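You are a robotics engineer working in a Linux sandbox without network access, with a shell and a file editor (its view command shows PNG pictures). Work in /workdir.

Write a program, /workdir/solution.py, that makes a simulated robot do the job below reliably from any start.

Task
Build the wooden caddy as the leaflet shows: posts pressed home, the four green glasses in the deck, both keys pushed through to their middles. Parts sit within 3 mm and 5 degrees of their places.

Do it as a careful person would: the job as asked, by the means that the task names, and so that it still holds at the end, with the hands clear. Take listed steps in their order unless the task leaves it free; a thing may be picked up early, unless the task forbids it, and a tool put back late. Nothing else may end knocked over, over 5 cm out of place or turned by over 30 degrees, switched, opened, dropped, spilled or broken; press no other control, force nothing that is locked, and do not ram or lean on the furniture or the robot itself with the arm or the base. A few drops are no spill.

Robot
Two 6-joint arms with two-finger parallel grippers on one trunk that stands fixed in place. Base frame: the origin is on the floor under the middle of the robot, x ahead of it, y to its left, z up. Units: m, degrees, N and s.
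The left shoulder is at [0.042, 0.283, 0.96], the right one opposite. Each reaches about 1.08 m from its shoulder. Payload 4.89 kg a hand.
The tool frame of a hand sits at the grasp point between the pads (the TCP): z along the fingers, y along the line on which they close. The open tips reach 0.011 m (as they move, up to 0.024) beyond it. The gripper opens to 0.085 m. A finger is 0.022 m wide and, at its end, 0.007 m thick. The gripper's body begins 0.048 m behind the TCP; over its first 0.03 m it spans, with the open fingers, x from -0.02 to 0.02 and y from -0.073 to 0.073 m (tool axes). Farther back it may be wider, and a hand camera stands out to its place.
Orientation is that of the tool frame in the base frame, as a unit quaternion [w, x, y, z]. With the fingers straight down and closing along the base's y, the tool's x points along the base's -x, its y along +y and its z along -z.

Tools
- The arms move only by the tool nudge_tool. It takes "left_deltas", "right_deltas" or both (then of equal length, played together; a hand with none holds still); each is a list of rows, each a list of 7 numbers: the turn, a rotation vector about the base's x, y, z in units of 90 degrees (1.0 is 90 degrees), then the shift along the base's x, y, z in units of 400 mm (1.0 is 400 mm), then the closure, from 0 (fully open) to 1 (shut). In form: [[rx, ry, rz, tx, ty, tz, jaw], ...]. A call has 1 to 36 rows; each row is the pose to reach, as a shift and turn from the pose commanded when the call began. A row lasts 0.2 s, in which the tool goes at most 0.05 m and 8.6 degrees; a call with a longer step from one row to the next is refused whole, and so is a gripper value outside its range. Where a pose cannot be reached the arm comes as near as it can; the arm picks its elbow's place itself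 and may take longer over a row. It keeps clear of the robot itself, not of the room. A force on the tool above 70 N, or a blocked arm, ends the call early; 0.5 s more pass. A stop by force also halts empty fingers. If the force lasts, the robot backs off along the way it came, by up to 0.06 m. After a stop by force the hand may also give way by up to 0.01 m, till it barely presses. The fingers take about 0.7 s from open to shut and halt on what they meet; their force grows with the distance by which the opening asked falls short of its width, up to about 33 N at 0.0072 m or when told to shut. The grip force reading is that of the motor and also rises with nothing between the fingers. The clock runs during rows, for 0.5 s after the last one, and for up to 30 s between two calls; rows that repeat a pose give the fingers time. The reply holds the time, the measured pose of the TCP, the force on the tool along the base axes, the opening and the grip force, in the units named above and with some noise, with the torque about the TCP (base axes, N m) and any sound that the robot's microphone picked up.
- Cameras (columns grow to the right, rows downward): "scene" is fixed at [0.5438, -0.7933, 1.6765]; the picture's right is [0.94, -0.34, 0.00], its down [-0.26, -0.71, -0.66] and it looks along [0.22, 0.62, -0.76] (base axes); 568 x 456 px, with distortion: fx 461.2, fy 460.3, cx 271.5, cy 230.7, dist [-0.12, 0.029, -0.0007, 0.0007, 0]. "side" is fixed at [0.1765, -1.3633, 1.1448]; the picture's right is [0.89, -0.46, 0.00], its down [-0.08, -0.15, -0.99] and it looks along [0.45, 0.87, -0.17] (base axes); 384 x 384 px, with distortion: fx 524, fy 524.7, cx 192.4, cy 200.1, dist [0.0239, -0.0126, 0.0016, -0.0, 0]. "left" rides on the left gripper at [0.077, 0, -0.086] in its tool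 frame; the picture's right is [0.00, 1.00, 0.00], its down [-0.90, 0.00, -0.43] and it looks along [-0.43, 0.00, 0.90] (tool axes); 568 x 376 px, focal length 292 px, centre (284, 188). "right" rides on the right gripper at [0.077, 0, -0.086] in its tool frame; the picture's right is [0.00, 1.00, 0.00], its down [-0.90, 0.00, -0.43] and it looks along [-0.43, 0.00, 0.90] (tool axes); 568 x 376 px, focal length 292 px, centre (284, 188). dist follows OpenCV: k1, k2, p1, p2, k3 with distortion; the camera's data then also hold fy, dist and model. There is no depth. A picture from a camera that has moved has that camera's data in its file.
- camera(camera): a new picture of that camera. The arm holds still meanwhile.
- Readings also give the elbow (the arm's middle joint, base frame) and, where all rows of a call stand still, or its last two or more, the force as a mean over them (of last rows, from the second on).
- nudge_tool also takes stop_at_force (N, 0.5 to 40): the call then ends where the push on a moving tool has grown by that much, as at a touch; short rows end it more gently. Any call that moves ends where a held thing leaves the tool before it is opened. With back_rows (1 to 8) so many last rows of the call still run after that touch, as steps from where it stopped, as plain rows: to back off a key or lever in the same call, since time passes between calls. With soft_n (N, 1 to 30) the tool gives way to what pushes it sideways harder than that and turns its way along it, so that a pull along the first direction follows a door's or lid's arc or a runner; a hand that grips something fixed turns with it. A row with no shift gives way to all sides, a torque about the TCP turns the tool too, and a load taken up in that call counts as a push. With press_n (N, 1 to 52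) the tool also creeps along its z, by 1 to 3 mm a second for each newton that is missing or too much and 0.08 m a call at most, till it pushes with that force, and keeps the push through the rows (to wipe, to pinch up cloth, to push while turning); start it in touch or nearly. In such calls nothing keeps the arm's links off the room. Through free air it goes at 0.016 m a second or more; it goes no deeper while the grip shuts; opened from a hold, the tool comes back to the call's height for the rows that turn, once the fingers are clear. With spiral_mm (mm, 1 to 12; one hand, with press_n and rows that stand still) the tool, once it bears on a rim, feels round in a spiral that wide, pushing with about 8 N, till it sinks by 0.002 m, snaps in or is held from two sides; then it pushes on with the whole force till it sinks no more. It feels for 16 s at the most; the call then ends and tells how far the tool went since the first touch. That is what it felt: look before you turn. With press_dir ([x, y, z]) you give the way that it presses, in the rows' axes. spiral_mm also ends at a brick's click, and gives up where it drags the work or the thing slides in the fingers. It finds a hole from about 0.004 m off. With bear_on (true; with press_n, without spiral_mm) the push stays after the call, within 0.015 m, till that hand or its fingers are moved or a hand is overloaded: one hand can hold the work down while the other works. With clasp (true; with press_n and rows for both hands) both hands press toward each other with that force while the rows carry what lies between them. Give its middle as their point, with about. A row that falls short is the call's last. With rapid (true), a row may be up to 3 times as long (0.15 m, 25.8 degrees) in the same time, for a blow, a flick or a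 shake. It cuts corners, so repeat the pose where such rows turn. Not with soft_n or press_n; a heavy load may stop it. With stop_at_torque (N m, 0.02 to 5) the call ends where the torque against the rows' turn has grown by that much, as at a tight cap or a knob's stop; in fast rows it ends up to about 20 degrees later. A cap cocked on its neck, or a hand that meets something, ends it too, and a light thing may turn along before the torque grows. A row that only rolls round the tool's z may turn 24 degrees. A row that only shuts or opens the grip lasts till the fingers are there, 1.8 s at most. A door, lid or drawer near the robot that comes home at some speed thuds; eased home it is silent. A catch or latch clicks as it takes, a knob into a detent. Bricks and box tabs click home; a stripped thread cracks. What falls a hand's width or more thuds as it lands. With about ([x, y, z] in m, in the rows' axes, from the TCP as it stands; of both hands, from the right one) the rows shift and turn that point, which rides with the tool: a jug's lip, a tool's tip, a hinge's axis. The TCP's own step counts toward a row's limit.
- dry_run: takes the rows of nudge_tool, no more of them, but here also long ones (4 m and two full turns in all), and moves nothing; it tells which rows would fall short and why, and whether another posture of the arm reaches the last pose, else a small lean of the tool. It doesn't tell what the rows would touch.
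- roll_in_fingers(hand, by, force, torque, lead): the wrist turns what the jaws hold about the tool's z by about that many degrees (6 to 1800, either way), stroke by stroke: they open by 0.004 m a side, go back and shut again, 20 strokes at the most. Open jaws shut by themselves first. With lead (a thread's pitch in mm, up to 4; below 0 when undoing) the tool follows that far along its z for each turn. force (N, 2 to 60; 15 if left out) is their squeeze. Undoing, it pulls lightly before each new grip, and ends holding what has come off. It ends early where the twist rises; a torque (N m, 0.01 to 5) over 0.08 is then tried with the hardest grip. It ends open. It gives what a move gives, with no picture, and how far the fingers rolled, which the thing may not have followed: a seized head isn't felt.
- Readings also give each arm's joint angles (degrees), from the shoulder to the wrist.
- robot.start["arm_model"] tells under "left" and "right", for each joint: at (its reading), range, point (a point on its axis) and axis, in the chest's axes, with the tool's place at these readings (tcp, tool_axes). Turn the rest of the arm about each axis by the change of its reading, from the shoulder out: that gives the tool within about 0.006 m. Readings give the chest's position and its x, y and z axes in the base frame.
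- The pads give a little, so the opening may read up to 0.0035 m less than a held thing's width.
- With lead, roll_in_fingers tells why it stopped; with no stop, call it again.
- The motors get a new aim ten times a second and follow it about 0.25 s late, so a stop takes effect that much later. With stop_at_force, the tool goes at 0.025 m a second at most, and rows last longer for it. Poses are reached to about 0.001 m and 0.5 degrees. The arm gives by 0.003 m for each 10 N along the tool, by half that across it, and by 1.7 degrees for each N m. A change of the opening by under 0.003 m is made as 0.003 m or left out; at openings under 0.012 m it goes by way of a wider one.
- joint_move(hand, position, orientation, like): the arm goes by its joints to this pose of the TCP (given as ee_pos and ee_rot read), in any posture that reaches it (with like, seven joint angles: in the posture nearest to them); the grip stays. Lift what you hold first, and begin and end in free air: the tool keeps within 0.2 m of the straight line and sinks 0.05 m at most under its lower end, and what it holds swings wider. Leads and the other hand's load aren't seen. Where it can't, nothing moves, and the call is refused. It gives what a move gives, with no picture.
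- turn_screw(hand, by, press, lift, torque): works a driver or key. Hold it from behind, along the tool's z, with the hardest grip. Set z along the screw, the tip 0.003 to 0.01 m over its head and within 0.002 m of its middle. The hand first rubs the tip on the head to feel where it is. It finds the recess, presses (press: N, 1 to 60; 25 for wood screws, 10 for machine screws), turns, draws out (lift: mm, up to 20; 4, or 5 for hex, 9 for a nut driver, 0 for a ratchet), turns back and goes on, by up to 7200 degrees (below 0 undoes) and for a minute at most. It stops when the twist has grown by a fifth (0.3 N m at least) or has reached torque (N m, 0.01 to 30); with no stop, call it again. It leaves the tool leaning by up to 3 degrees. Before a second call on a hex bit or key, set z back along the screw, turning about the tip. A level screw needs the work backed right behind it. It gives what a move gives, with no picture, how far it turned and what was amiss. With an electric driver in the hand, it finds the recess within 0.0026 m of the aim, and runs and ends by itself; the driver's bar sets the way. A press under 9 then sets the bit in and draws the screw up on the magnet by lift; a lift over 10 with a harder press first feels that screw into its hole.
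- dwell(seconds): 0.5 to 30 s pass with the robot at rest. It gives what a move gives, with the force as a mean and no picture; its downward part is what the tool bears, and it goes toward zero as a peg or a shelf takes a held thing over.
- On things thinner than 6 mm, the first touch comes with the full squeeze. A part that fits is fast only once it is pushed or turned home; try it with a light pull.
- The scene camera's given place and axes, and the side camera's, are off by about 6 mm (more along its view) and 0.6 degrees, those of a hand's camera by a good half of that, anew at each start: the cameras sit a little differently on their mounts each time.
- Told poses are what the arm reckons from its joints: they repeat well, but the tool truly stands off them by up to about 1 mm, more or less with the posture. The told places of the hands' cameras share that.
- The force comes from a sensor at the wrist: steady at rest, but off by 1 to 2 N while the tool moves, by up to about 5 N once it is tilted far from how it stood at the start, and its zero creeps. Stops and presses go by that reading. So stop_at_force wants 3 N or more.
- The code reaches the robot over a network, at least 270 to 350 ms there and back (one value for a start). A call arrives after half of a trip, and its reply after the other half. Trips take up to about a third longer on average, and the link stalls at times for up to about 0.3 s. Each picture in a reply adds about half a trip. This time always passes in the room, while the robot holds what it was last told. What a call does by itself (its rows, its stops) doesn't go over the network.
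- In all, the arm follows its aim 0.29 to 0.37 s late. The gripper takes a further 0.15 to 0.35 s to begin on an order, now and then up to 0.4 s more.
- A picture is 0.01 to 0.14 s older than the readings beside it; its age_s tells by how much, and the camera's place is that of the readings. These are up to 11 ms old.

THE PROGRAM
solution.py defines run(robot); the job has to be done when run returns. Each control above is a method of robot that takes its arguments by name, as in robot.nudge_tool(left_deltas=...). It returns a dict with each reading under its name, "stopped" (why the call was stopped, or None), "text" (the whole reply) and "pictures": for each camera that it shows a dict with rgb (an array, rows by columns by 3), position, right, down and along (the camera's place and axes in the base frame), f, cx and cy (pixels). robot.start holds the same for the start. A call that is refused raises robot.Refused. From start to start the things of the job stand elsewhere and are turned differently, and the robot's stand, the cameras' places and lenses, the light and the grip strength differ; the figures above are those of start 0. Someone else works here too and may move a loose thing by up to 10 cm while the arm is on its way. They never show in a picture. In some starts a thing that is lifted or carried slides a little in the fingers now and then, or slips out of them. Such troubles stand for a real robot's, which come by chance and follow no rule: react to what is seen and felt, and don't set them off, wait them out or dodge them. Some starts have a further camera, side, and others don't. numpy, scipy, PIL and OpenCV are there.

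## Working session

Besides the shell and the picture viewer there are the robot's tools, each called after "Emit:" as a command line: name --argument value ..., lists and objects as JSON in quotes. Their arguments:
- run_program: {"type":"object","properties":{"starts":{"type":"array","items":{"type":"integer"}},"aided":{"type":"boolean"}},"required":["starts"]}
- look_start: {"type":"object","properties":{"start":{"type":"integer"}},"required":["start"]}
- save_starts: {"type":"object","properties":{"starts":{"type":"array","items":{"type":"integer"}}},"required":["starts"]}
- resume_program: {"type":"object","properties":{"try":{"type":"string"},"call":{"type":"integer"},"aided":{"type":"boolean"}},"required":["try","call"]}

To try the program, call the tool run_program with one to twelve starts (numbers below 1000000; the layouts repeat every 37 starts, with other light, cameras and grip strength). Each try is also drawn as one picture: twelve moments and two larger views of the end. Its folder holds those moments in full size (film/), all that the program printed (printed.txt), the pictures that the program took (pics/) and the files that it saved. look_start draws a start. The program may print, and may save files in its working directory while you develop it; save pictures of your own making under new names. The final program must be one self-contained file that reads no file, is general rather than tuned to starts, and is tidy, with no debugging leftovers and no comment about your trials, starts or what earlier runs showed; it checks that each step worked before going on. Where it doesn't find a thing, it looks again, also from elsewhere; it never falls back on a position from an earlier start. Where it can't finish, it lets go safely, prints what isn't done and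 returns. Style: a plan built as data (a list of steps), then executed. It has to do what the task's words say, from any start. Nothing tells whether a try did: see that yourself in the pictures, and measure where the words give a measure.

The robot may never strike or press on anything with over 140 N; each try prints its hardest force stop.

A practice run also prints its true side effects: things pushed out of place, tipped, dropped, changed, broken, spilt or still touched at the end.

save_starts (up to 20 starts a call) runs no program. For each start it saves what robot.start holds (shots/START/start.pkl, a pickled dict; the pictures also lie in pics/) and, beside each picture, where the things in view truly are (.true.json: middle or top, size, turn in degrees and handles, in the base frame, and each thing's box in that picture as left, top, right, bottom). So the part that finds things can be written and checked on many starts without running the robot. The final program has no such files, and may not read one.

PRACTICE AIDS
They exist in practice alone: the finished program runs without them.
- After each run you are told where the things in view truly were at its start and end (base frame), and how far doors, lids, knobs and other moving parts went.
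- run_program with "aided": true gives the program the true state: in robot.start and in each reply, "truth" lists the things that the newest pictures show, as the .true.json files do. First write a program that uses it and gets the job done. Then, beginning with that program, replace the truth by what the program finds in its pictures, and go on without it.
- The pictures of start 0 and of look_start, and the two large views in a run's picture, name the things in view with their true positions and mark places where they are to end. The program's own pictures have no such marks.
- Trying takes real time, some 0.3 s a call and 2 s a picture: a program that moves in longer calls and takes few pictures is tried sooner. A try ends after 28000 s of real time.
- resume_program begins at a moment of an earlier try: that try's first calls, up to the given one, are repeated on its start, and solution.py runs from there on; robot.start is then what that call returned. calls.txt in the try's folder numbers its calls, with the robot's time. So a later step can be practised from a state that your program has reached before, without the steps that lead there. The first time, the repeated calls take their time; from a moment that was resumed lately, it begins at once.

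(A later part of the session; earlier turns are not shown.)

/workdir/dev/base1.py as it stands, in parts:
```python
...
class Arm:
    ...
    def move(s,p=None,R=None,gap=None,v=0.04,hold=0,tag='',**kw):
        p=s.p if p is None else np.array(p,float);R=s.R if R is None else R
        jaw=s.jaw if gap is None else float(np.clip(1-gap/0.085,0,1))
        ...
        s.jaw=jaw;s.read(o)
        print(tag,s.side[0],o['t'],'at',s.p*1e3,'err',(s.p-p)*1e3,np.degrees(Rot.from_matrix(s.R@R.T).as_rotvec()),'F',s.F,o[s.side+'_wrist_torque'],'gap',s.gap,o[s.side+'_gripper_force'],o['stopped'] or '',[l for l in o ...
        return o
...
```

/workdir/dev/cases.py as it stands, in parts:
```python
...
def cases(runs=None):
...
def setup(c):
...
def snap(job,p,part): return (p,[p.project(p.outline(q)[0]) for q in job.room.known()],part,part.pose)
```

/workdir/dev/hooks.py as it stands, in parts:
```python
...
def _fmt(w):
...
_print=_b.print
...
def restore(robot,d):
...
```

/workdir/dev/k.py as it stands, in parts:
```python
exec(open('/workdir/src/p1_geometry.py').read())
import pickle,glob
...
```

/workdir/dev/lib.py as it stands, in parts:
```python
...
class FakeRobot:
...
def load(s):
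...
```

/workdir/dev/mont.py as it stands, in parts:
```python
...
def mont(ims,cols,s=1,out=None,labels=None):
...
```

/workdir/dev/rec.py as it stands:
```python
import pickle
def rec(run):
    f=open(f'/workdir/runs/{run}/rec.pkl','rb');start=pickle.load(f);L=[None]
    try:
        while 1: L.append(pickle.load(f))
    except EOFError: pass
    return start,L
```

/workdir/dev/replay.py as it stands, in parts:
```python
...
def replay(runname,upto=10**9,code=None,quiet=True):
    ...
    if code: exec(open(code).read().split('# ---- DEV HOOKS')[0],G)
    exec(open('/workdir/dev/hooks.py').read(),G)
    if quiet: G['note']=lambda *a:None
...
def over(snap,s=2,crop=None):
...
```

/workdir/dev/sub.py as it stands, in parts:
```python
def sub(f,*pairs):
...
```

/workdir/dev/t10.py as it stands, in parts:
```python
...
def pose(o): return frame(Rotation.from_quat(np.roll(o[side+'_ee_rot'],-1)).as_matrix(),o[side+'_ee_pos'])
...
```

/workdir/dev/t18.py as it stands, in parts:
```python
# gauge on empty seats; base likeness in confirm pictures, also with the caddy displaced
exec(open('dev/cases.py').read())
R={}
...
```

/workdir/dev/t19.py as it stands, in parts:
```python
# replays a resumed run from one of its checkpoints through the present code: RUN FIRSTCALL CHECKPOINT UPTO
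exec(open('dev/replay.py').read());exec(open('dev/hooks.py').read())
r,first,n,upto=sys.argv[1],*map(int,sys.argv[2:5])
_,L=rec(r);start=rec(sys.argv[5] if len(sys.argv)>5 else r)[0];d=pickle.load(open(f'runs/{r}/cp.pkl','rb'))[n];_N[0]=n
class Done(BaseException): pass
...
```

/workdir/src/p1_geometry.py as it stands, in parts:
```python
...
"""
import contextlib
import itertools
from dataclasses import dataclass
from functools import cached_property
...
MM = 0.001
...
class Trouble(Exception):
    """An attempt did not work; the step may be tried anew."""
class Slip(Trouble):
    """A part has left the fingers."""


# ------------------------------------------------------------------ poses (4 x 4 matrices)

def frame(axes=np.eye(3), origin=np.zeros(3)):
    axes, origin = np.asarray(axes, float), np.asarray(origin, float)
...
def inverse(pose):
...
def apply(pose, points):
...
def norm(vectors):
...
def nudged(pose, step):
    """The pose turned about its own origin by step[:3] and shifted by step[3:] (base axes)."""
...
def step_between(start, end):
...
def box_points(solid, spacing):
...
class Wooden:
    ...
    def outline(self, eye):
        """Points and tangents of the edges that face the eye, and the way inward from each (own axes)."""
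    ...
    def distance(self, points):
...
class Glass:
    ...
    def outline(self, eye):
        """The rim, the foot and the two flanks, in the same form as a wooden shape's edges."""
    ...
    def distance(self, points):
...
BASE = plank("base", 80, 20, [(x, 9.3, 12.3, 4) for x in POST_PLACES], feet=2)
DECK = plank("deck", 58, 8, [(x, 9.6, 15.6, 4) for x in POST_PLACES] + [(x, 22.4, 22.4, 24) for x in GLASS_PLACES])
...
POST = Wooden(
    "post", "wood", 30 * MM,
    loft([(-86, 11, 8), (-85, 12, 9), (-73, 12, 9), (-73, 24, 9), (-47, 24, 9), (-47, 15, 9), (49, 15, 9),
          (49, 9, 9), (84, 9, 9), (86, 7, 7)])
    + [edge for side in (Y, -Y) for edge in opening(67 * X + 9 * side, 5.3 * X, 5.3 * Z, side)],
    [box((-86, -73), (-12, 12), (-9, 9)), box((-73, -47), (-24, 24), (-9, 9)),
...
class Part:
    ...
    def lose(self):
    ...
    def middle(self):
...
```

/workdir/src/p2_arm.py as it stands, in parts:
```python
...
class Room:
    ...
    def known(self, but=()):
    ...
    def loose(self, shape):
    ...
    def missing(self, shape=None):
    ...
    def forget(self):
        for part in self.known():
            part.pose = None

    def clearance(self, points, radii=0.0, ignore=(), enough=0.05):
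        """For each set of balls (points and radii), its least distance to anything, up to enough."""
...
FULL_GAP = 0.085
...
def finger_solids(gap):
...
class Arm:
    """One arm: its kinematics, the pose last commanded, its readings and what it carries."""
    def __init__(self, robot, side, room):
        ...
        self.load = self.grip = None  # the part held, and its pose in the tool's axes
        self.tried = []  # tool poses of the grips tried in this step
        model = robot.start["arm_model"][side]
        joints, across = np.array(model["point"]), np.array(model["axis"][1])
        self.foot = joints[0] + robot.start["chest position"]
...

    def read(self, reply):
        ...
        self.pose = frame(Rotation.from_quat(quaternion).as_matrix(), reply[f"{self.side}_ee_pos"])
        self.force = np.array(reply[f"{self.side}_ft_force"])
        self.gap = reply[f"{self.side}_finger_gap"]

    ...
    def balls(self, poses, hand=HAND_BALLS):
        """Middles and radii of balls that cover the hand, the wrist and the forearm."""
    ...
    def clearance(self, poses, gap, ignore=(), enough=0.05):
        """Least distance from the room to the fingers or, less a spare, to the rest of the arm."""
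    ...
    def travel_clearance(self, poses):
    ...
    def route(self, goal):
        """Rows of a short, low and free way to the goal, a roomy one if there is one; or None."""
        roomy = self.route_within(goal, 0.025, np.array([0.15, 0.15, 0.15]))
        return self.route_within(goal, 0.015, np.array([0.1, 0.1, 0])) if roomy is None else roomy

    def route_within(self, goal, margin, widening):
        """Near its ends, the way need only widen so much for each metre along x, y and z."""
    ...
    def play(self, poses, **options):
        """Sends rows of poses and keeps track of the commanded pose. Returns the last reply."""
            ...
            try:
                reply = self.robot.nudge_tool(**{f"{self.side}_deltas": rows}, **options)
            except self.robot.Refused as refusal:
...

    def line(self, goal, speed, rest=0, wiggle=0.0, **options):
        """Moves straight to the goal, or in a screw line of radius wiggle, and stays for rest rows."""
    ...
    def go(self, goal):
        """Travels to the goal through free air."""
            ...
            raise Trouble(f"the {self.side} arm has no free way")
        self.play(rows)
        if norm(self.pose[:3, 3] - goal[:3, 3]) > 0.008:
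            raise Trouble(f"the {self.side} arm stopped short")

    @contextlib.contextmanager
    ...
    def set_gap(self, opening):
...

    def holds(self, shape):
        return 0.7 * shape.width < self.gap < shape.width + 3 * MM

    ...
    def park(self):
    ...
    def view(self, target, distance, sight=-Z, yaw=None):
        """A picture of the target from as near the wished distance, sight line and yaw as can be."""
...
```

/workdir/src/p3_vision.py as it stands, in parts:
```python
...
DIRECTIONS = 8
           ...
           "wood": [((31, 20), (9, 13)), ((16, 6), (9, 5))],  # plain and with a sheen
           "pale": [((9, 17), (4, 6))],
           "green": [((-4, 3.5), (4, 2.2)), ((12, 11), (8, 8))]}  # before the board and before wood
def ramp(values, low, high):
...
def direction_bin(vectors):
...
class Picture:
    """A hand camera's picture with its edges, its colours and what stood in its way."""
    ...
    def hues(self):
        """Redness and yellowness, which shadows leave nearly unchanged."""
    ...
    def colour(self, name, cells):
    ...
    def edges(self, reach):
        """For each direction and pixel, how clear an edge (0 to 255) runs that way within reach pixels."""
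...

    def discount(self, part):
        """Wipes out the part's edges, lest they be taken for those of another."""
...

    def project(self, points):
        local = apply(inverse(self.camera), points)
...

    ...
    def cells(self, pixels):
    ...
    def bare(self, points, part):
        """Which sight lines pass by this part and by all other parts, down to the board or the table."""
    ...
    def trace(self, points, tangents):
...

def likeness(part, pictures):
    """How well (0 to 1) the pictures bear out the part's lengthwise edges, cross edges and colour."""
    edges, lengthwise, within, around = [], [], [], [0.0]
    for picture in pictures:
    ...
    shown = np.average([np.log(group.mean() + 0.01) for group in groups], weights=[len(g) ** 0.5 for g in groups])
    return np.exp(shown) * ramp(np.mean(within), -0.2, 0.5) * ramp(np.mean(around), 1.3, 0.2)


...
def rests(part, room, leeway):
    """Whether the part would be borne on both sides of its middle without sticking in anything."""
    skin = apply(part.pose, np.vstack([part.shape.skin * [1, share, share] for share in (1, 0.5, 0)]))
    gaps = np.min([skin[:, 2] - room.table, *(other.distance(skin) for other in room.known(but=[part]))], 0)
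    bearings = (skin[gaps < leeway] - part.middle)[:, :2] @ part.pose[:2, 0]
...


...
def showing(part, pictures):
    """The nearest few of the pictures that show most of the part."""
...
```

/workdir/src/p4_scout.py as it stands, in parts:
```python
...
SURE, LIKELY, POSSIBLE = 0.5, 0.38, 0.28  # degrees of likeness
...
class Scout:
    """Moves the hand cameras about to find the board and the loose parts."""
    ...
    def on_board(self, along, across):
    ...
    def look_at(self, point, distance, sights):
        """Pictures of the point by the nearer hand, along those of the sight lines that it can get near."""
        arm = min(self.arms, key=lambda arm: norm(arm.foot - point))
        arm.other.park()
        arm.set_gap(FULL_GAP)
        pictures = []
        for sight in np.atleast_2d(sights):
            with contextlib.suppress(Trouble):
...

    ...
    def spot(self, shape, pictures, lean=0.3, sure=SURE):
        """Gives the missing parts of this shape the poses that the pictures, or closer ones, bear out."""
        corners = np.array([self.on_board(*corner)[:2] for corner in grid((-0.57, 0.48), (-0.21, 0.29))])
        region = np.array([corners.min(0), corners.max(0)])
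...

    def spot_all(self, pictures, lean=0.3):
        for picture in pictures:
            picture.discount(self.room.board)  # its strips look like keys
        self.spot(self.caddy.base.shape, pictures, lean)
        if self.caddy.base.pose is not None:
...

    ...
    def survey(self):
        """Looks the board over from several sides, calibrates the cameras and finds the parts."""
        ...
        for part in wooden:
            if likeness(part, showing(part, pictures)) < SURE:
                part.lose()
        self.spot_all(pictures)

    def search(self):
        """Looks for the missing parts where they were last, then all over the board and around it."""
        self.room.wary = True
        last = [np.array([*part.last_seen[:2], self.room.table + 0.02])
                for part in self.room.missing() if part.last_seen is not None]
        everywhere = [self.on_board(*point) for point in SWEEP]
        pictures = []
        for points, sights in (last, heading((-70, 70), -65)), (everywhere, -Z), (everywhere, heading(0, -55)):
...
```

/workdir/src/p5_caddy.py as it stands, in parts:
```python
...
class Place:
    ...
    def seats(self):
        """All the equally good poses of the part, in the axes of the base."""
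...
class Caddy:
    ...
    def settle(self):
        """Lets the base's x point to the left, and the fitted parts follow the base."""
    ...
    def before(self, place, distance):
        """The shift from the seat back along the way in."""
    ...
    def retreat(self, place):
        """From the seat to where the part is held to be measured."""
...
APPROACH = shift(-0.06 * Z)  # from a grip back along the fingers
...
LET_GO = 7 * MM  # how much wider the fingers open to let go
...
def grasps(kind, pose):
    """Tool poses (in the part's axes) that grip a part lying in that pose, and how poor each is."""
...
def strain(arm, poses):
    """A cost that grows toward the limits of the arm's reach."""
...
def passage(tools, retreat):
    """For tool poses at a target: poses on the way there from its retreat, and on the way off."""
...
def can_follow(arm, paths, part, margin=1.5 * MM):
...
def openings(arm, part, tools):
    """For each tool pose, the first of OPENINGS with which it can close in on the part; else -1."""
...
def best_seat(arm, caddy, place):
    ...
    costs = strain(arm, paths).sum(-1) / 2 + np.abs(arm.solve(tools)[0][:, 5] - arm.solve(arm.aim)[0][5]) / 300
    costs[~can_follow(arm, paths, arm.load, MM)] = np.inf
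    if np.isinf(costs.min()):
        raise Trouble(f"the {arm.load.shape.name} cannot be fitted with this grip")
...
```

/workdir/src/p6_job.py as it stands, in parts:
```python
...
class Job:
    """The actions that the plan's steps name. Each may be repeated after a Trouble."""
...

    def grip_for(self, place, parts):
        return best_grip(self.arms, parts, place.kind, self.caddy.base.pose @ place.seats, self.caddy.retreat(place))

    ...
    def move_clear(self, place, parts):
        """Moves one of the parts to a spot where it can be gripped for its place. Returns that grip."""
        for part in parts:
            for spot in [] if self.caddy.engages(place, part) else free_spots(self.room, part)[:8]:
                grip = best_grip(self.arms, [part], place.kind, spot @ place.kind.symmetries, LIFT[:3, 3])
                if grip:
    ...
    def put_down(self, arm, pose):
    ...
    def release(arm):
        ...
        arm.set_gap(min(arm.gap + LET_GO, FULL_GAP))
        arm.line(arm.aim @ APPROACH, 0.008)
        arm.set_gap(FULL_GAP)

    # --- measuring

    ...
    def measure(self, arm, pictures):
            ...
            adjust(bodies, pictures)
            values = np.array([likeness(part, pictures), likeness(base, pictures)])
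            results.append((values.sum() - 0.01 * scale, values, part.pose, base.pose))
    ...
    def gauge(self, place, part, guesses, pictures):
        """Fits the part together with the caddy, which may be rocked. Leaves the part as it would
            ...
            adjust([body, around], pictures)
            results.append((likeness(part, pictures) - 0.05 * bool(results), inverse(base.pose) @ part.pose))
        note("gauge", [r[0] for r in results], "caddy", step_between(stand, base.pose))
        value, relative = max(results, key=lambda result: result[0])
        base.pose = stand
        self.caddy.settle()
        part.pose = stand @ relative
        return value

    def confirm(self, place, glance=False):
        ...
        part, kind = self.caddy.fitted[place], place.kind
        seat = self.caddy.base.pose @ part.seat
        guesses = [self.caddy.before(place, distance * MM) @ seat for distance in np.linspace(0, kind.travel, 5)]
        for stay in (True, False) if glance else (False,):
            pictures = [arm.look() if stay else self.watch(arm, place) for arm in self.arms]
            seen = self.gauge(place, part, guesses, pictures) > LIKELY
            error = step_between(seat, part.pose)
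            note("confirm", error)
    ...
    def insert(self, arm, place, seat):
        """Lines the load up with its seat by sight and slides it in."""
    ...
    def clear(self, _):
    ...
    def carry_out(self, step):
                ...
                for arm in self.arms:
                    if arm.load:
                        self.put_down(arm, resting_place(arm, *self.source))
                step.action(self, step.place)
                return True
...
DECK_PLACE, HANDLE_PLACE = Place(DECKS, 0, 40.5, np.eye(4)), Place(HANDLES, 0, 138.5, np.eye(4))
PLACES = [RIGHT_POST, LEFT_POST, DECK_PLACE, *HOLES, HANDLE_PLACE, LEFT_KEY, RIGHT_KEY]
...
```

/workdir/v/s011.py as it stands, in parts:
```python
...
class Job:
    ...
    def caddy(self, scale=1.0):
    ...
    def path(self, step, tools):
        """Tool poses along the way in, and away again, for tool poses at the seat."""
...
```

View /workdir/v/m.png

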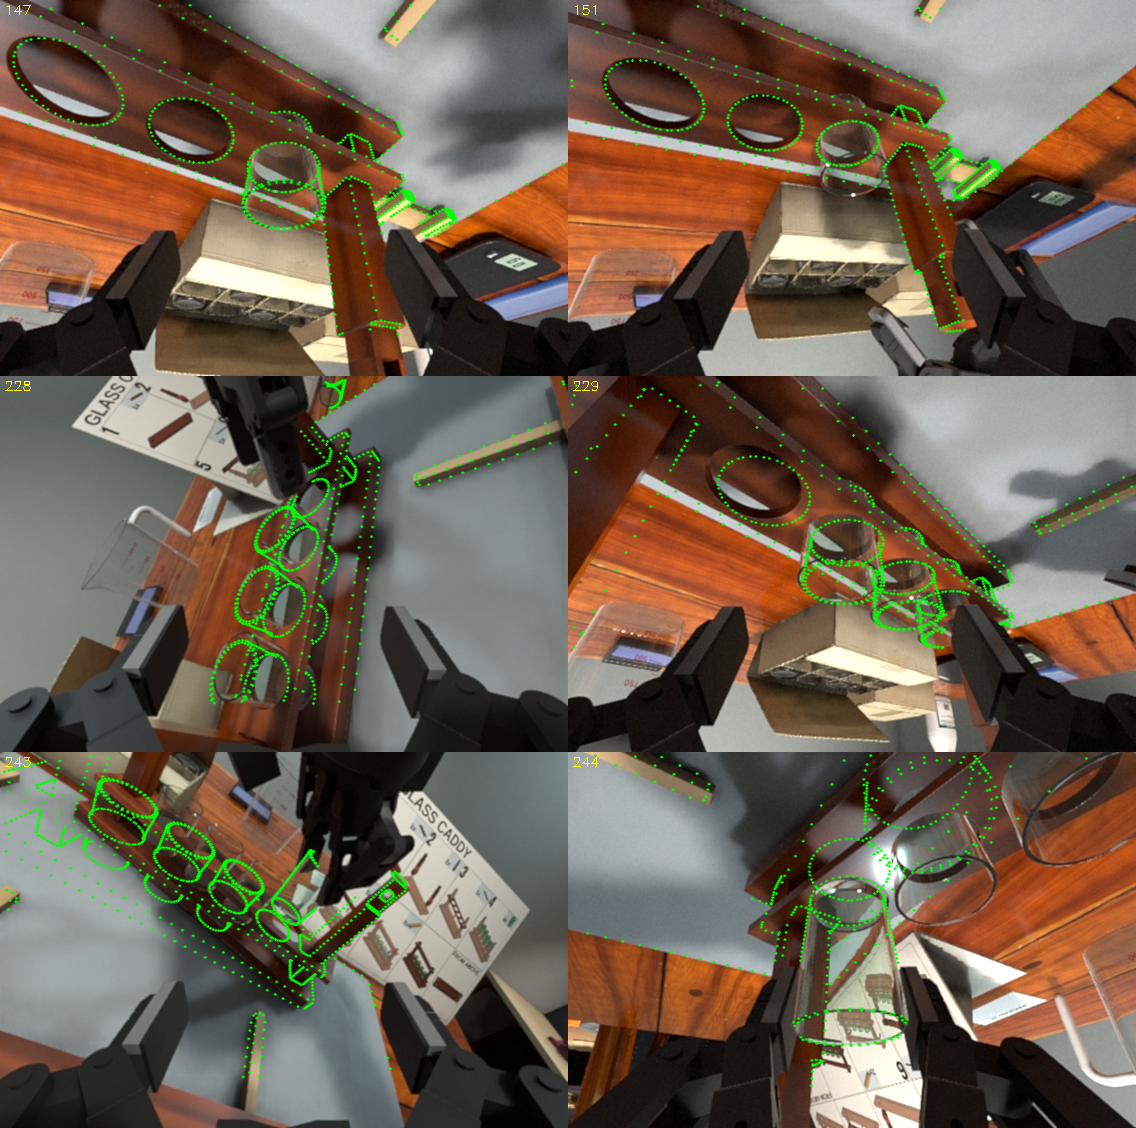

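```bash
cd /workdir; cat > dev/t20.py <<'EOF'
# nearest approach of the arm model to the fitted parts along recorded calls: RUN CHECKPOINT FROM TO
exec(open('dev/replay.py').read());exec(open('dev/hooks.py').read())
r,n,a,b=sys.argv[1],*map(int,sys.argv[2:5])
start,L=rec(r);job=restore(FakeRobot(start),pickle.load(open(f'runs/{r}/cp.pkl','rb'))[n]);A={x.side:x for x in job.arms}
for i in range(1,b+1):
    name,k,o=L[i]
    if name!='nudge_tool': continue
    arm=A['left' if 'left_deltas' in k else 'right']
    if i>=a:
        rows=np.array(k[arm.side+'_deltas']);P=nudged(arm.pose,rows[:,:6]*np.repeat([np.pi/2,.4],3));gap=max(arm.gap,o[arm.side+'_finger_gap'])
        m,rad=arm.balls(P);fing=apply(P,np.vstack([box_points(s,.004) for s in finger_solids(gap)]));best=[]
        for q in job.caddy.fitted.values():
            d=q.distance(m)-rad;j=np.unravel_index(d.argmin(),d.shape);skin=apply(inverse(P[j[0]])@q.pose,q.shape.skin);c=apply(inverse(P[j[0]]),m[j])
            best.append((d.min()*1000,'ball%d'%j[1],q.shape.name,q.middle[1],j[0],skin[norm(skin-c).argmin()]*1000))
            if q.shape is POST: d=q.distance(fing);j=np.unravel_index(d.argmin(),d.shape);best.append((d.min()*1000,'finger',q.shape.name,q.middle[1],j[0],apply(inverse(P[j[0]]),fing[j])*1000))
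        _print(i,arm.side,len(P),_fmt(P[-1]),_fmt(min(best,key=lambda e:e[0])),o[arm.side+'_ft_force'],o[arm.side+'_wrist_torque'])
    for x in job.arms: x.read(o)
EOF
python3 dev/t20.py 018_start103 229 219 247
```

```text
219 right 4 p[846.6 -3.63 896.1] x[-0.63 -0.61 -0.49] z[0.34 0.35 -0.87] [17.7 finger post -0.11 3 [20.0 -53.4 -80.0]] [-0.3, 0.8, -0.4] [-0.12, -0.08, -0.05]
220 right 3 p[846.7 -4.14 890.1] x[-0.62 -0.62 -0.49] z[0.33 0.35 -0.87] [15.6 finger post -0.11 2 [20.0 -53.4 -80.0]] [-0.2, 0.8, -0.5] [-0.1, -0.08, -0.05]
223 right 2 p[846.5 -4.61 886.0] x[-0.62 -0.61 -0.49] z[0.34 0.35 -0.87] [14.8 finger post -0.11 1 [20.0 -53.4 -80.0]] [-0.5, 1.8, -0.1] [-0.26, -0.09, -0.12]
224 right 15 p[846.5 -4.24 847.2] x[-0.62 -0.62 -0.49] z[0.34 0.36 -0.87] [15.1 finger post -0.11 0 [20.0 -53.4 -80.0]] [-1.8, 0.4, 4.4] [-0.06, -0.14, -0.08]
225 right 1 p[846.3 -4.00 850.5] x[-0.61 -0.61 -0.50] z[0.34 0.36 -0.87] [12.9 finger post -0.11 0 [20.0 -56.7 -80.0]] [-0.3, 0.7, -0.2] [-0.07, -0.09, -0.05]
226 right 8 p[825.7 -25.6 902.6] x[-0.61 -0.61 -0.50] z[0.34 0.36 -0.87] [4.86 finger post -0.11 7 [16.0 -56.7 -53.6]] [-0.1, 1.1, -0.4] [-0.1, -0.07, -0.07]
227 right 1 p[825.9 -26.5 898.8] x[-0.62 -0.61 -0.49] z[0.34 0.36 -0.87] [-8.74 finger post -0.11 0 [20.0 -73.4 -44.7]] [-0.1, 4.5, -0.7] [-0.22, -0.04, 0.02]
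230 left 31 p[370.1 490.3 1099.9] x[-1.00 0.00 0.00] z[-0.00 0.00 -1.00] [32.7 finger post 0.17 0 [-20.0 -73.4 -32.9]] [-0.1, -0.1, 1.2] [0.02, -0.04, -0.02]
231 right 36 p[910.5 -437.3 823.4] x[-0.00 0.56 0.83] z[-0.006 0.83 -0.56] [-6.92 finger post -0.11 0 [20.0 -73.6 -40.9]] [-1.2, -0.2, 0.5] [-0.08, -0.17, -0.14]
232 right 1 p[910.5 -437.1 823.2] x[-0.00 0.56 0.83] z[-0.006 0.83 -0.56] [306.7 finger post -0.11 0 [11.0 -42.5 10.9]] [-0.9, -0.6, 0.8] [-0.07, -0.15, -0.12]
234 right 1 p[910.5 -436.8 823.9] x[-0.00 0.56 0.83] z[-0.010 0.83 -0.56] [306.4 finger post -0.11 0 [11.0 -42.5 10.9]] [-0.9, -0.7, 1.2] [-0.12, -0.15, -0.11]
235 right 2 p[911.3 -424.3 815.1] x[-0.006 0.57 0.82] z[-0.012 0.82 -0.57] [289.7 finger post -0.11 1 [11.0 -35.2 16.1]] [-0.7, -0.7, 0.3] [-0.01, -0.14, -0.09]
236 right 13 p[910.7 -387.0 789.4] x[-0.007 0.57 0.82] z[-0.008 0.82 -0.57] [252.3 finger post -0.11 11 [11.0 -35.2 16.1]] [-1.2, -0.6, 0.7] [-0.06, -0.17, -0.15]
237 right 1 p[910.8 -386.9 789.3] x[-0.006 0.57 0.82] z[-0.006 0.82 -0.57] [252.2 finger post -0.11 0 [11.0 -35.1 16.1]] [-1.4, -1.0, 0.8] [-0.04, -0.2, -0.19]
238 right 6 p[910.9 -387.1 829.4] x[-0.006 0.57 0.82] z[-0.006 0.82 -0.57] [247.8 finger post -0.11 3 [11.0 -29.5 21.8]] [-1.5, -0.1, -0.4] [-0.05, -0.18, -0.2]
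239 right 36 p[410.1 -105.0 864.4] x[-0.27 0.94 0.22] z[0.12 0.27 -0.96] [164.1 finger post -0.11 17 [11.0 29.5 21.8]] [-0.2, 0.3, -0.2] [-0.06, -0.06, -0.02]
240 right 32 p[847.0 -52.4 908.8] x[-0.43 0.75 -0.50] z[0.25 -0.43 -0.87] [13.4 finger post -0.11 30 [-11.0 -29.5 21.8]] [0.9, 0.0, -2.6] [-0.14, 0.02, -0.03]
241 left 36 p[610.7 62.4 911.6] x[0.30 0.85 0.44] z[0.91 -0.11 -0.40] [226.5 finger post 0.17 33 [11.0 49.9 11.1]] [-3.1, 5.2, 0.2] [-0.26, -0.09, -0.64]
242 left 9 p[657.6 -12.9 911.6] x[0.24 0.60 0.76] z[0.97 -0.12 -0.21] [173.2 finger post -0.11 8 [-7.33 49.9 11.1]] [-2.7, 6.0, 1.5] [-0.12, 0.19, -0.83]
245 right 1 p[847.0 -52.6 909.1] x[-0.43 0.75 -0.49] z[0.25 -0.43 -0.87] [13.3 finger post -0.11 0 [-11.0 -29.5 21.8]] [1.0, -0.1, -2.1] [-0.1, 0.05, -0.03]
246 left 36 p[409.2 414.5 1043.4] x[-0.91 0.38 -0.19] z[0.20 -0.022 -0.98] [174.1 finger post -0.11 0 [-11.0 49.9 11.1]] [-0.2, 0.0, 0.8] [0.02, -0.02, -0.01]
247 left 9 p[369.8 490.0 1100.1] x[-1.00 0.00 0.00] z[-0.00 -0.00 -1.00] [497.3 finger post 0.17 0 [-11.0 -49.8 11.1]] [-0.2, -0.1, 1.2] [0.02, -0.04, -0.03]
```

```bash
cd /workdir; grep -v "plausible [^dh]" runs/018_start41/notes.txt | sed -n '1,8p;/lower the deck/,+6p' | cut -c1-150 | head -20; cat > dev/t21.py <<'EOF'
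exec(open('dev/replay.py').read());exec(open('dev/hooks.py').read())
start,L=rec('018_start41');CP=pickle.load(open('runs/018_start41/cp.pkl','rb'));_print(list(CP))
job=restore(FakeRobot(start),CP[93]);d0=CP[sorted(CP)[1]]
deck=[p for p in job.room.parts if p.shape is DECK][0];deck.pose=d0['parts'][job.room.parts.index(deck)]['pose'];job.room.wary=False
for p in job.room.parts: _print(p.shape.name,_fmt(p.pose))
place=DECK_PLACE
for arm in job.arms:
    local,costs=grasps(place.kind,deck.pose);picks=deck.pose@local;paths=passage(job.caddy.base.pose@place.seats@local[:,None],job.caddy.retreat(place))
    i=costs.argmin();_print(arm.side,openings(arm,deck,picks[i:i+1]),strain(arm,picks[i]),strain(arm,paths[i]),arm.clearance(paths[i],deck.shape.width+LET_GO,[deck],.01)*1000)
EOF
python3 dev/t21.py
```

```text
#0 CHECKPOINT find the parts
#4 board 0.53 p[629.9 77.2 765.1] x[-0.00 1.00 -0.00] z[-0.00 0.00 1.00]
#4 plausible deck 0.28 0.83 p[584.6 77.3 783.4] x[0.00 -1.00 0.00] z[0.00 0.00 1.00]
#4 plausible deck 0.28 0.71 p[585.3 79.2 774.1] x[0.00 -1.00 -0.013] z[-0.00 -0.013 1.00]
#4 plausible deck 0.28 0.29 p[585.4 250.3 773.6] x[-0.008 -1.00 0.00] z[-0.00 0.00 1.00]
#4 plausible deck 0.28 0.71 p[585.3 79.2 774.1] x[0.00 -1.00 -0.013] z[-0.00 -0.013 1.00]
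#4 plausible deck 0.28 0.29 p[585.4 250.3 773.6] x[-0.008 -1.00 0.00] z[-0.00 0.00 1.00]
#4 plausible handle 0.28 0.86 p[599.7 76.0 775.6] x[-0.00 1.00 -0.00] z[-0.00 0.00 1.00]
#93 CHECKPOINT lower the deck over the posts
#93 grip None
#93 grip None
#93 grip None
#93 grip None
#93 grip None
#93 grip None
#93 PRINT lower the deck over the posts: no hand can get a grip on the deck
#93 CHECKPOINT lower the deck over the posts
#93 search 1 [deck]
#98 plausible deck 0.50 0.84 p[585.2 80.1 783.3] x[-0.00 1.00 -0.00] z[0.007 0.00 1.00]
#98 grip None
[0, 32, 56, 62, 87, 93, 98, 102, 106, 110, 114, 133, 138]
base p[700.0 80.0 778.4] x[0.00 1.00 -0.00] z[0.00 0.00 1.00]
post p[699.9 -55.9 862.0] x[0.00 0.00 1.00] z[0.00 1.00 -0.00]
post p[700.3 216.1 861.9] x[0.00 0.00 1.00] z[0.00 1.00 -0.00]
deck p[585.1 79.6 783.1] x[0.00 -1.00 0.00] z[0.00 0.00 1.00]
glass p[470.2 -216.0 801.1] x[-0.00 0.00 1.00] z[-1.00 0.00 -0.00]
glass p[716.0 -214.8 801.2] x[-0.007 0.00 1.00] z[-1.00 0.00 -0.007]
glass p[641.6 -129.6 801.1] x[0.00 -0.00 1.00] z[-1.00 -0.00 0.00]
glass p[565.4 -308.1 781.2] x[-0.020 -1.00 0.068] z[0.00 0.068 1.00]
handle p[599.8 78.6 775.7] x[-0.00 1.00 -0.00] z[-0.00 0.00 1.00]
key p[740.3 364.7 784.3] x[-1.00 -0.00 0.00] z[0.00 -0.00 1.00]
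key p[739.4 305.0 784.3] x[1.00 0.00 -0.00] z[0.00 -0.00 1.00]
left [-1] 0.0023902193383150273 [[ 0.  0.  0.  0.  0.  0.]
 [inf inf inf inf inf inf]
 [ 0.  0.  0.  0.  0.  0.]
 [inf inf inf inf inf inf]] [[  10.     10.     10.     10.     10.     10.  ]
 [-257.5  -204.84 -152.17  -99.5  -282.5  -317.5 ]
 [  10.     10.     10.     10.     10.     10.  ]
 [-257.5  -204.84 -152.17  -99.5  -282.5  -317.5 ]]
right [-1] 0.0035561079135629555 [[0.01 0.01 0.02 0.04 0.01 0.01]
 [ inf  inf  inf  inf  inf  inf]
 [0.01 0.01 0.02 0.04 0.01 0.01]
 [ inf  inf  inf  inf  inf  inf]] [[  10.     10.     10.     10.     10.     10.  ]
 [-257.5  -204.84 -152.17  -99.5  -282.5  -317.5 ]
 [  10.     10.     10.     10.     10.     10.  ]
 [-257.5  -204.84 -152.17  -99.5  -282.5  -317.5 ]]
```

```bash
cd /workdir; cat > dev/t22.py <<'EOF'
exec(open('dev/cases.py').read())
def parts_of(part,picture):
    points, tangents, inward = picture.outline(part);pixels, ways = picture.trace(points, tangents)
    e=picture.edges(1)[(direction_bin(ways), *picture.cells(pixels))] / 255;l=np.abs(tangents @ part.pose[:3, 0]) > 0.9;beside = points - 4.5 * MM * inward
    c=picture.cells(picture.project(points + 3.5 * MM * inward))
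    return _fmt([len(e),e[l].mean(),e[~l].mean(),picture.colour(part.shape.colour,c).mean(),picture.colour(part.shape.colour,picture.cells(picture.project(beside[picture.bare(beside, part)]))).mean(),np.percentile(picture.hues[c]-picture.arm.grey,[25,50,75],axis=0)])
import warnings;warnings.simplefilter('ignore')
ims=[]
for c in cases(['103','52']):
    if c['kind']=='gauge' and len(c['guesses'])>1 and c['shape'] in('glass','key'):
        job,arm,part,pics=setup(c);v=job.gauge(PLACES[c['place']],part,c['guesses'][:1],pics)
        if v<.45: _print(c['run'],c['n'],_fmt(v),*[parts_of(part,p) for p in pics]);ims.append(over(snap(job,pics[0],part),2,330))
mont(ims,3)
EOF
python3 dev/t22.py
```

```text
014_start52 307 0.25 [41 0.68 0.43 0.038 0.00 [[13.3 22.4] [14.4 23.2] [15.5 24.8]]] [81 0.60 0.50 0.16 0.00 [[13.7 21.1] [15.8 22.6] [17.7 24.5]]]
018_start103 147 0.33 [104 0.38 0.32 0.55 0.048 [[7.23 5.45] [12.6 7.50] [23.8 14.0]]] [113 0.68 0.58 0.44 0.82 [[11.3 7.55] [19.3 10.5] [25.7 17.9]]]
018_start103 151 0.32 [52 0.72 0.49 0.48 nan [[8.78 4.16] [15.7 7.18] [24.0 13.8]]] [111 0.64 0.51 0.55 0.70 [[4.67 4.19] [14.1 8.73] [20.4 11.1]]]
018_start103 176 0.38 [101 0.70 0.66 0.59 0.027 [[7.74 3.49] [13.1 7.94] [20.3 12.0]]] [144 0.62 0.47 0.61 0.92 [[2.86 8.33] [4.02 10.2] [8.32 11.0]]]
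018_start103 229 0.44 [115 0.17 0.26 0.36 0.12 [[7.62 4.54] [17.8 8.10] [28.1 16.9]]] [110 0.36 0.30 0.42 0.46 [[9.62 7.37] [19.6 12.4] [32.6 26.3]]]
```

View /workdir/v/m.png

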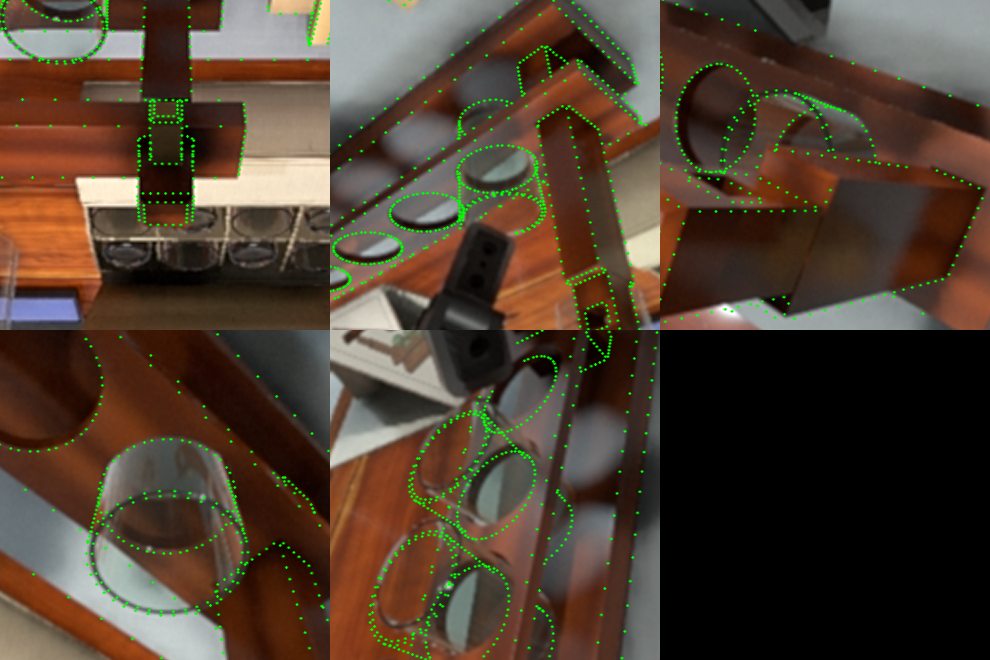

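```bash
cd /workdir; python3 - <<'EOF'
import sys;sys.path.insert(0,'dev')
from sub import sub
sub('src/p1_geometry.py','import contextlib\n','import contextlib\nimport copy\n','''    """A part has left the fingers."""
''','''    """A part has left the fingers."""


class Bump(Trouble):
    """An arm has met something where there should have been free air."""
''')
s=open('src/p3_vision.py').read()
a,b=s.index('    def discount'),s.index('    def project')
s=s[:a]+'''    def without(self, parts):
        """A copy in which the edges of these parts are wiped out, lest they be taken for another's."""
        points, tangents, _ = np.concatenate([self.outline(part) for part in parts], 1)
        bins = direction_bin(self.trace(points, tangents)[1])
        ends = [self.project(points + way * MM * tangents) for way in (-3, 3)]
        strokes, planes = np.stack(ends, 1).round().astype(np.int32), self.edges(0).copy()
        for k, plane in enumerate(planes):
            cv2.polylines(plane, list(strokes[(bins - k + 1) % DIRECTIONS < 3]), False, 0, 2)
        wiped = copy.copy(self)
        wiped.spread_edges = {0: planes}
        return wiped

'''+s[b:]
open('src/p3_vision.py','w').write(s)
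sub('src/p3_vision.py','''"pale": [((9, 17), (4, 6))],''','''"pale": [((9, 17), (4, 6)), ((14, 22), (3, 4))],  # lit, and in the shade of wood''',
'''def likeness(part, pictures):
    """How well (0 to 1) the pictures bear out the part's lengthwise edges, cross edges and colour."""
''','''def likeness(part, pictures, stands_out=True):
    """How well (0 to 1) the pictures bear out the part's lengthwise edges, cross edges and colour,
    and, with stands_out, that its surroundings have another colour."""
''','ramp(np.mean(around), 1.3, 0.2)','ramp(stands_out * np.mean(around), 1.3, 0.2)',
'''    skin = apply(part.pose, np.vstack([part.shape.skin * [1, share, share] for share in (1, 0.5, 0)]))
''','''    core = np.outer(np.linspace(-1, 1, 160), part.shape.half * X)
    skin = apply(part.pose, np.vstack([part.shape.skin, part.shape.skin * [1, 0.5, 0.5], core]))
''')
sub('src/p4_scout.py','''        corners = np.array([self.on_board(*corner)[:2]''','''        if not self.room.missing(shape):
            return
        pictures = [picture.without(self.room.known()) for picture in pictures]
        corners = np.array([self.on_board(*corner)[:2]''',
'''        for picture in pictures:
            picture.discount(self.room.board)  # its strips look like keys
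''','','''            if likeness(part, showing(part, pictures)) < SURE:
                part.lose()
''','''            part.pose = None
''','''by the nearer hand, along those of the sight lines that it can get near."""
        arm = min(self.arms, key=lambda arm: norm(arm.foot - point))
        arm.other.park()
        arm.set_gap(FULL_GAP)
''','''by the nearer free hand, along those of the sight lines it can get near."""
        arm = min((arm for arm in self.arms if not arm.load), key=lambda arm: norm(arm.foot - point))
        arm.other.park()
        arm.open()
''')
sub('src/p2_arm.py','''        self.tried = []  # tool poses of the grips tried in this step
''','''        self.tried = []  # tool poses of the grips tried in this step
        self.guard = {}  # the stop with which it travels once it has bumped into something
''','''        roomy = self.route_within(goal, 0.025, np.array([0.15, 0.15, 0.15]))
        return self.route_within(goal, 0.015, np.array([0.1, 0.1, 0])) if roomy is None else roomy
''','''        free_here, free_there = self.travel_clearance(np.array([self.aim, goal]))
        if free_there < -2 * MM:
            return None
        steep = [(0.015, (4, 4, 0)), (0.015, (1, 1, 0))] if free_here < 0 else []  # up and away from the unknown
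        for margin, widening in *steep, (0.025, (0.15, 0.15, 0.15)), (0.015, (0.1, 0.1, 0)):
            rows = self.route_within(goal, margin, np.array(widening))
            if rows is not None:
                return rows
        return None
''','''        self.play(rows)
        if norm(self.pose[:3, 3] - goal[:3, 3]) > 0.008:
            raise Trouble(f"the {self.side} arm stopped short")
''','''        self.play(rows, **self.guard)
        if norm(self.pose[:3, 3] - goal[:3, 3]) > 0.008:
            self.guard = {"stop_at_force": 20}
            reached = norm(step_between(self.pose, rows) * np.repeat([0.1, 1], 3)).argmin()
            self.line(rows[max(reached - 3, 0)], 0.005, **self.guard)
            raise Bump(f"the {self.side} arm stopped short")
''','''    def holds(self, shape):
''','''    def has_room(self, pose, gap):
        return self.clearance(pose[None], gap)[0] > 5 * MM

    def open(self, opening=FULL_GAP):
        """Opens the fingers; where something is in their way, it first takes the hand away."""
        if opening > self.opening and not self.has_room(self.aim, opening):
            self.park()
        self.set_gap(opening)

    def holds(self, shape):
''')
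sub('src/p5_caddy.py','''    costs[~can_follow(arm, paths, arm.load, MM)] = np.inf
''','''    costs += ramp(arm.clearance(paths[:, -1], FULL_GAP), 0.02, -0.01)  # room to open the fingers afterwards
    costs[~can_follow(arm, paths, arm.load, MM)] = np.inf
''')
sub('src/p6_job.py','''        for part in parts:
            part.lose()
        raise Trouble(f"no hand''','''        self.doubt_all()
        raise Trouble(f"no hand''','''    def grip_for(self, place, parts):
''','''    def doubt_all(self):
        """Has the caddy and all loose parts looked for anew."""
        if self.room.loose(BASE):
            self.caddy.lose()
        for part in self.room.known(but=[self.room.board]):
            part.lose()

    def grip_for(self, place, parts):
''','''        arm.set_gap(FULL_GAP)
        arm.go(part.pose @ grasp @ APPROACH)
''','''        arm.open(FULL_GAP if arm.has_room(part.pose @ grasp @ APPROACH, FULL_GAP) else gap)
        arm.go(part.pose @ grasp @ APPROACH)
''','''        arm.line(arm.aim @ APPROACH, 0.008)
        arm.set_gap(FULL_GAP)
''','''        arm.line(arm.aim @ APPROACH, 0.008)
        if arm.has_room(arm.aim, FULL_GAP):
            arm.open()
''','''        arm.set_gap(FULL_GAP)
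        return arm.view(focus''','''        arm.open()
        return arm.view(focus''','values = np.array([likeness(part, pictures), likeness(base, pictures)])','values = np.array([likeness(thing, pictures, stands_out=False) for thing in (part, base)])',
'''            results.append((likeness(part, pictures) - 0.05 * bool(results), inverse(base.pose) @ part.pose))
''','''            value = likeness(part, pictures, stands_out=False) - 0.05 * bool(results)
            results.append((value, inverse(base.pose) @ part.pose))
''','''        base.pose = stand
        self.caddy.settle()
        part.pose = stand @ relative
''','''        slide = step_between(stand, base.pose) * [0, 0, 1, 1, 1, 0]
        base.pose = nudged(stand, slide) if norm(slide * np.repeat([BASE.half[0], 1], 3)) > 2 * MM else stand
        self.caddy.settle()
        part.pose = base.pose @ relative
''','''        seat = self.caddy.base.pose @ part.seat
        guesses = [self.caddy.before(place, distance * MM) @ seat for distance in np.linspace(0, kind.travel, 5)]
''','''        guesses = [self.caddy.before(place, distance * MM) @ part.pose for distance in np.linspace(0, kind.travel, 5)]
''','error = step_between(seat, part.pose)','error = step_between(self.caddy.base.pose @ part.seat, part.pose)',
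'''                    if arm.load:
                        self.put_down(''','''                    if arm.load:
                        self.scout.search()
                        self.put_down(''','''                self.room.wary = True
        return False
''','''                self.room.wary = True
                if isinstance(trouble, Bump):
                    self.doubt_all()
        return False
''')
EOF
cat > dev/t23.py <<'EOF'
# survey of recorded runs through the present code (pictures only), without closer looks
exec(open('dev/replay.py').read());exec(open('dev/hooks.py').read())
N=[]
def note(*w): N.append(w)
for r in sys.argv[1:]:
    start,L=rec(r);job=Job(FakeRobot(start));i=[0];N.clear();t=time.time()
    def look(s):
        while 1:
            i[0]+=1;n,k,o=L[i[0]]
            if n=='camera': assert k['camera']==s.side;return Picture(s,o['pictures'][s.side])
            for a in job.arms: a.read(o)
    Arm.look=look;Arm.view=lambda s,*a:s.look();Arm.go=lambda *a:None;Scout.examine=lambda s,p,l:(0.,p.pose)
    oc=calibrate;early=[]
    def calibrate(parts,pics):
        oc(parts,pics);early[:]=[(p.shape.name,p.middle) for p in parts];N.clear()
    job.scout.survey();calibrate=oc
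    b=job.caddy.base.middle;K={'deck':[(-115,0,4)],'handle':[(-195,0,6)],'key':[(40,225,5),(40,285,5)],'post':[(-132,217,-1),(-132,295,-1)],'base':[(0,0,0)]}
    off=lambda n,m:min(norm((m-b)*1000-k) for k in K[n])
    V={}
    for w in N:
        if w[0]=='plausible': V.setdefault(w[1][0]+('' if w[2]==SURE else '?'),[]).append(w[3])
    _print(r,'early',len(early),'%.1f'%max(off(*e) for e in early),'off %.1f'%max(off(p.shape.name,p.middle) for p in job.room.known() if p.shape.name in K),[p.shape.name for p in job.room.missing()],' '.join(k+_fmt(v[:5]) for k,v in V.items()),'%.0fs'%(time.time()-t),flush=True)
EOF
python3 dev/t23.py $(cd runs; ls -d 018*) 013_start3 > /tmp/a & python3 dev/t23.py $(cd runs; ls -d 014*) 013_start68 >/tmp/b; wait; cat /tmp/a /tmp/b
```

```text
018_start103 early 5 1.0 off 1.3 ['glass', 'glass'] b[0.83] b?[0.42 0.28 0.28] d[0.84] p[0.73 0.71] p?[0.30] h[0.75] h?[0.30 0.29] k[0.60 0.55] k?[0.40] g[0.55 0.55] g?[0.49 0.45 0.36 0.32] 48s
018_start41 early 5 0.6 off 1.2 [] b[0.83] b?[0.41 0.30 0.28] d[0.84] p[0.75 0.71] p?[0.31 0.28] h[0.77] k[0.63 0.59] g[0.64 0.61 0.58 0.55] g?[0.31 0.30] 48s
018_start44 early 5 0.8 off 1.1 ['glass'] b[0.86] b?[0.44 0.32] d[0.84] p[0.77 0.72] h[0.74] k[0.59 0.56] g[0.58 0.56 0.55] g?[0.50 0.30] 50s
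018_start45 early 5 0.7 off 1.0 ['glass'] b[0.84] b?[0.44 0.36] d[0.85] p[0.77 0.72] p?[0.33 0.32 0.29] h[0.81] h?[0.39] k[0.63 0.61] g[0.59 0.55 0.52] g?[0.48 0.44 0.38] 48s
018_start47 early 5 0.9 off 1.8 [] b[0.80] b?[0.42 0.32] d[0.85] p[0.76 0.73] p?[0.31 0.29] h[0.80] h?[0.31] k[0.61 0.57] g[0.61 0.59 0.58 0.53] g?[0.40 0.30] 47s
018_start62 early 5 1.3 off 1.9 [] b[0.84] b?[0.41 0.30] d[0.85] p[0.76 0.74] p?[0.32 0.31 0.29] h[0.79] k[0.58 0.58] g[0.58 0.57 0.56 0.55] g?[0.44 0.28] 48s
018_start69 early 5 0.8 off 1.0 [] b[0.83] b?[0.45] d[0.85] p[0.74 0.70] p?[0.30 0.30] h[0.77] k[0.58 0.56] g[0.64 0.64 0.61 0.55] g?[0.36 0.34] 48s
018_start96 early 5 0.5 off 0.9 [] b[0.80] b?[0.42 0.29] d[0.84] p[0.76 0.70] p?[0.28] h[0.79] k[0.61 0.56] g[0.62 0.61 0.57 0.54] g?[0.36] 46s
013_start3 early 5 1.2 off 1.5 ['glass'] b[0.85] b?[0.49] d[0.85] p[0.78 0.74] h[0.78] h?[0.30] k[0.64 0.58] g[0.67 0.62 0.56] g?[0.49] 46s
014_start45 early 5 0.4 off 0.6 ['glass'] b[0.87] b?[0.43 0.32] d[0.85] p[0.77 0.73] p?[0.32 0.31] h[0.80] h?[0.33] k[0.65 0.62] g[0.59 0.56 0.52] g?[0.48 0.44 0.40] 51s
014_start50 early 5 0.7 off 1.0 [] b[0.83] b?[0.42 0.35 0.29] d[0.83] p[0.72 0.66] h[0.76] k[0.60 0.56] g[0.58 0.57 0.54 0.52] g?[0.35 0.33] 49s
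014_start52 early 5 0.4 off 0.8 ['glass'] b[0.86] b?[0.44 0.30] d[0.84] p[0.75 0.71] p?[0.32] h[0.77] h?[0.37 0.32] k[0.64 0.59] g[0.65 0.59 0.55] g?[0.40 0.33 0.32 0.31] 45s
014_start54 early 5 0.8 off 0.8 [] b[0.84] b?[0.41 0.34 0.30] d[0.83] p[0.73 0.68] h[0.76] h?[0.35 0.29] k[0.63 0.59] k?[0.30] g[0.69 0.65 0.60 0.57] g?[0.38] 50s
014_start59 early 5 1.0 off 1.0 [] b[0.81] b?[0.44 0.39 0.32] d[0.84] p[0.74 0.67] p?[0.29] h[0.78] k[0.58 0.55] g[0.72 0.62 0.59 0.57] g?[0.30 0.29] 45s
014_start65 early 5 0.5 off 1.1 ['glass'] b[0.83] b?[0.42 0.36 0.30] d[0.83] p[0.76 0.69] p?[0.31] h[0.74] k[0.61 0.55] g[0.60 0.57 0.52] g?[0.49 0.28] 53s
014_start66 early 5 0.9 off 1.2 ['glass'] b[0.83] b?[0.44] d[0.84] p[0.73 0.68] h[0.76] k[0.58 0.55] k?[0.36] g[0.63 0.62 0.58] g?[0.45 0.32] 51s
014_start71 early 5 0.8 off 0.9 [] b[0.87] b?[0.44 0.36 0.30] d[0.85] p[0.78 0.73] p?[0.35 0.33] h[0.77] h?[0.36] k[0.62 0.59] k?[0.35] g[0.73 0.64 0.61 0.59] g?[0.35 0.31 0.30] 47s
013_start68 early 5 0.9 off 1.2 ['glass'] b[0.85] b?[0.48 0.35 0.30 0.28] d[0.86] p[0.78 0.76] p?[0.32] h[0.80] h?[0.33] k[0.61 0.55] g[0.65 0.62 0.59] g?[0.37 0.29] 49s
```

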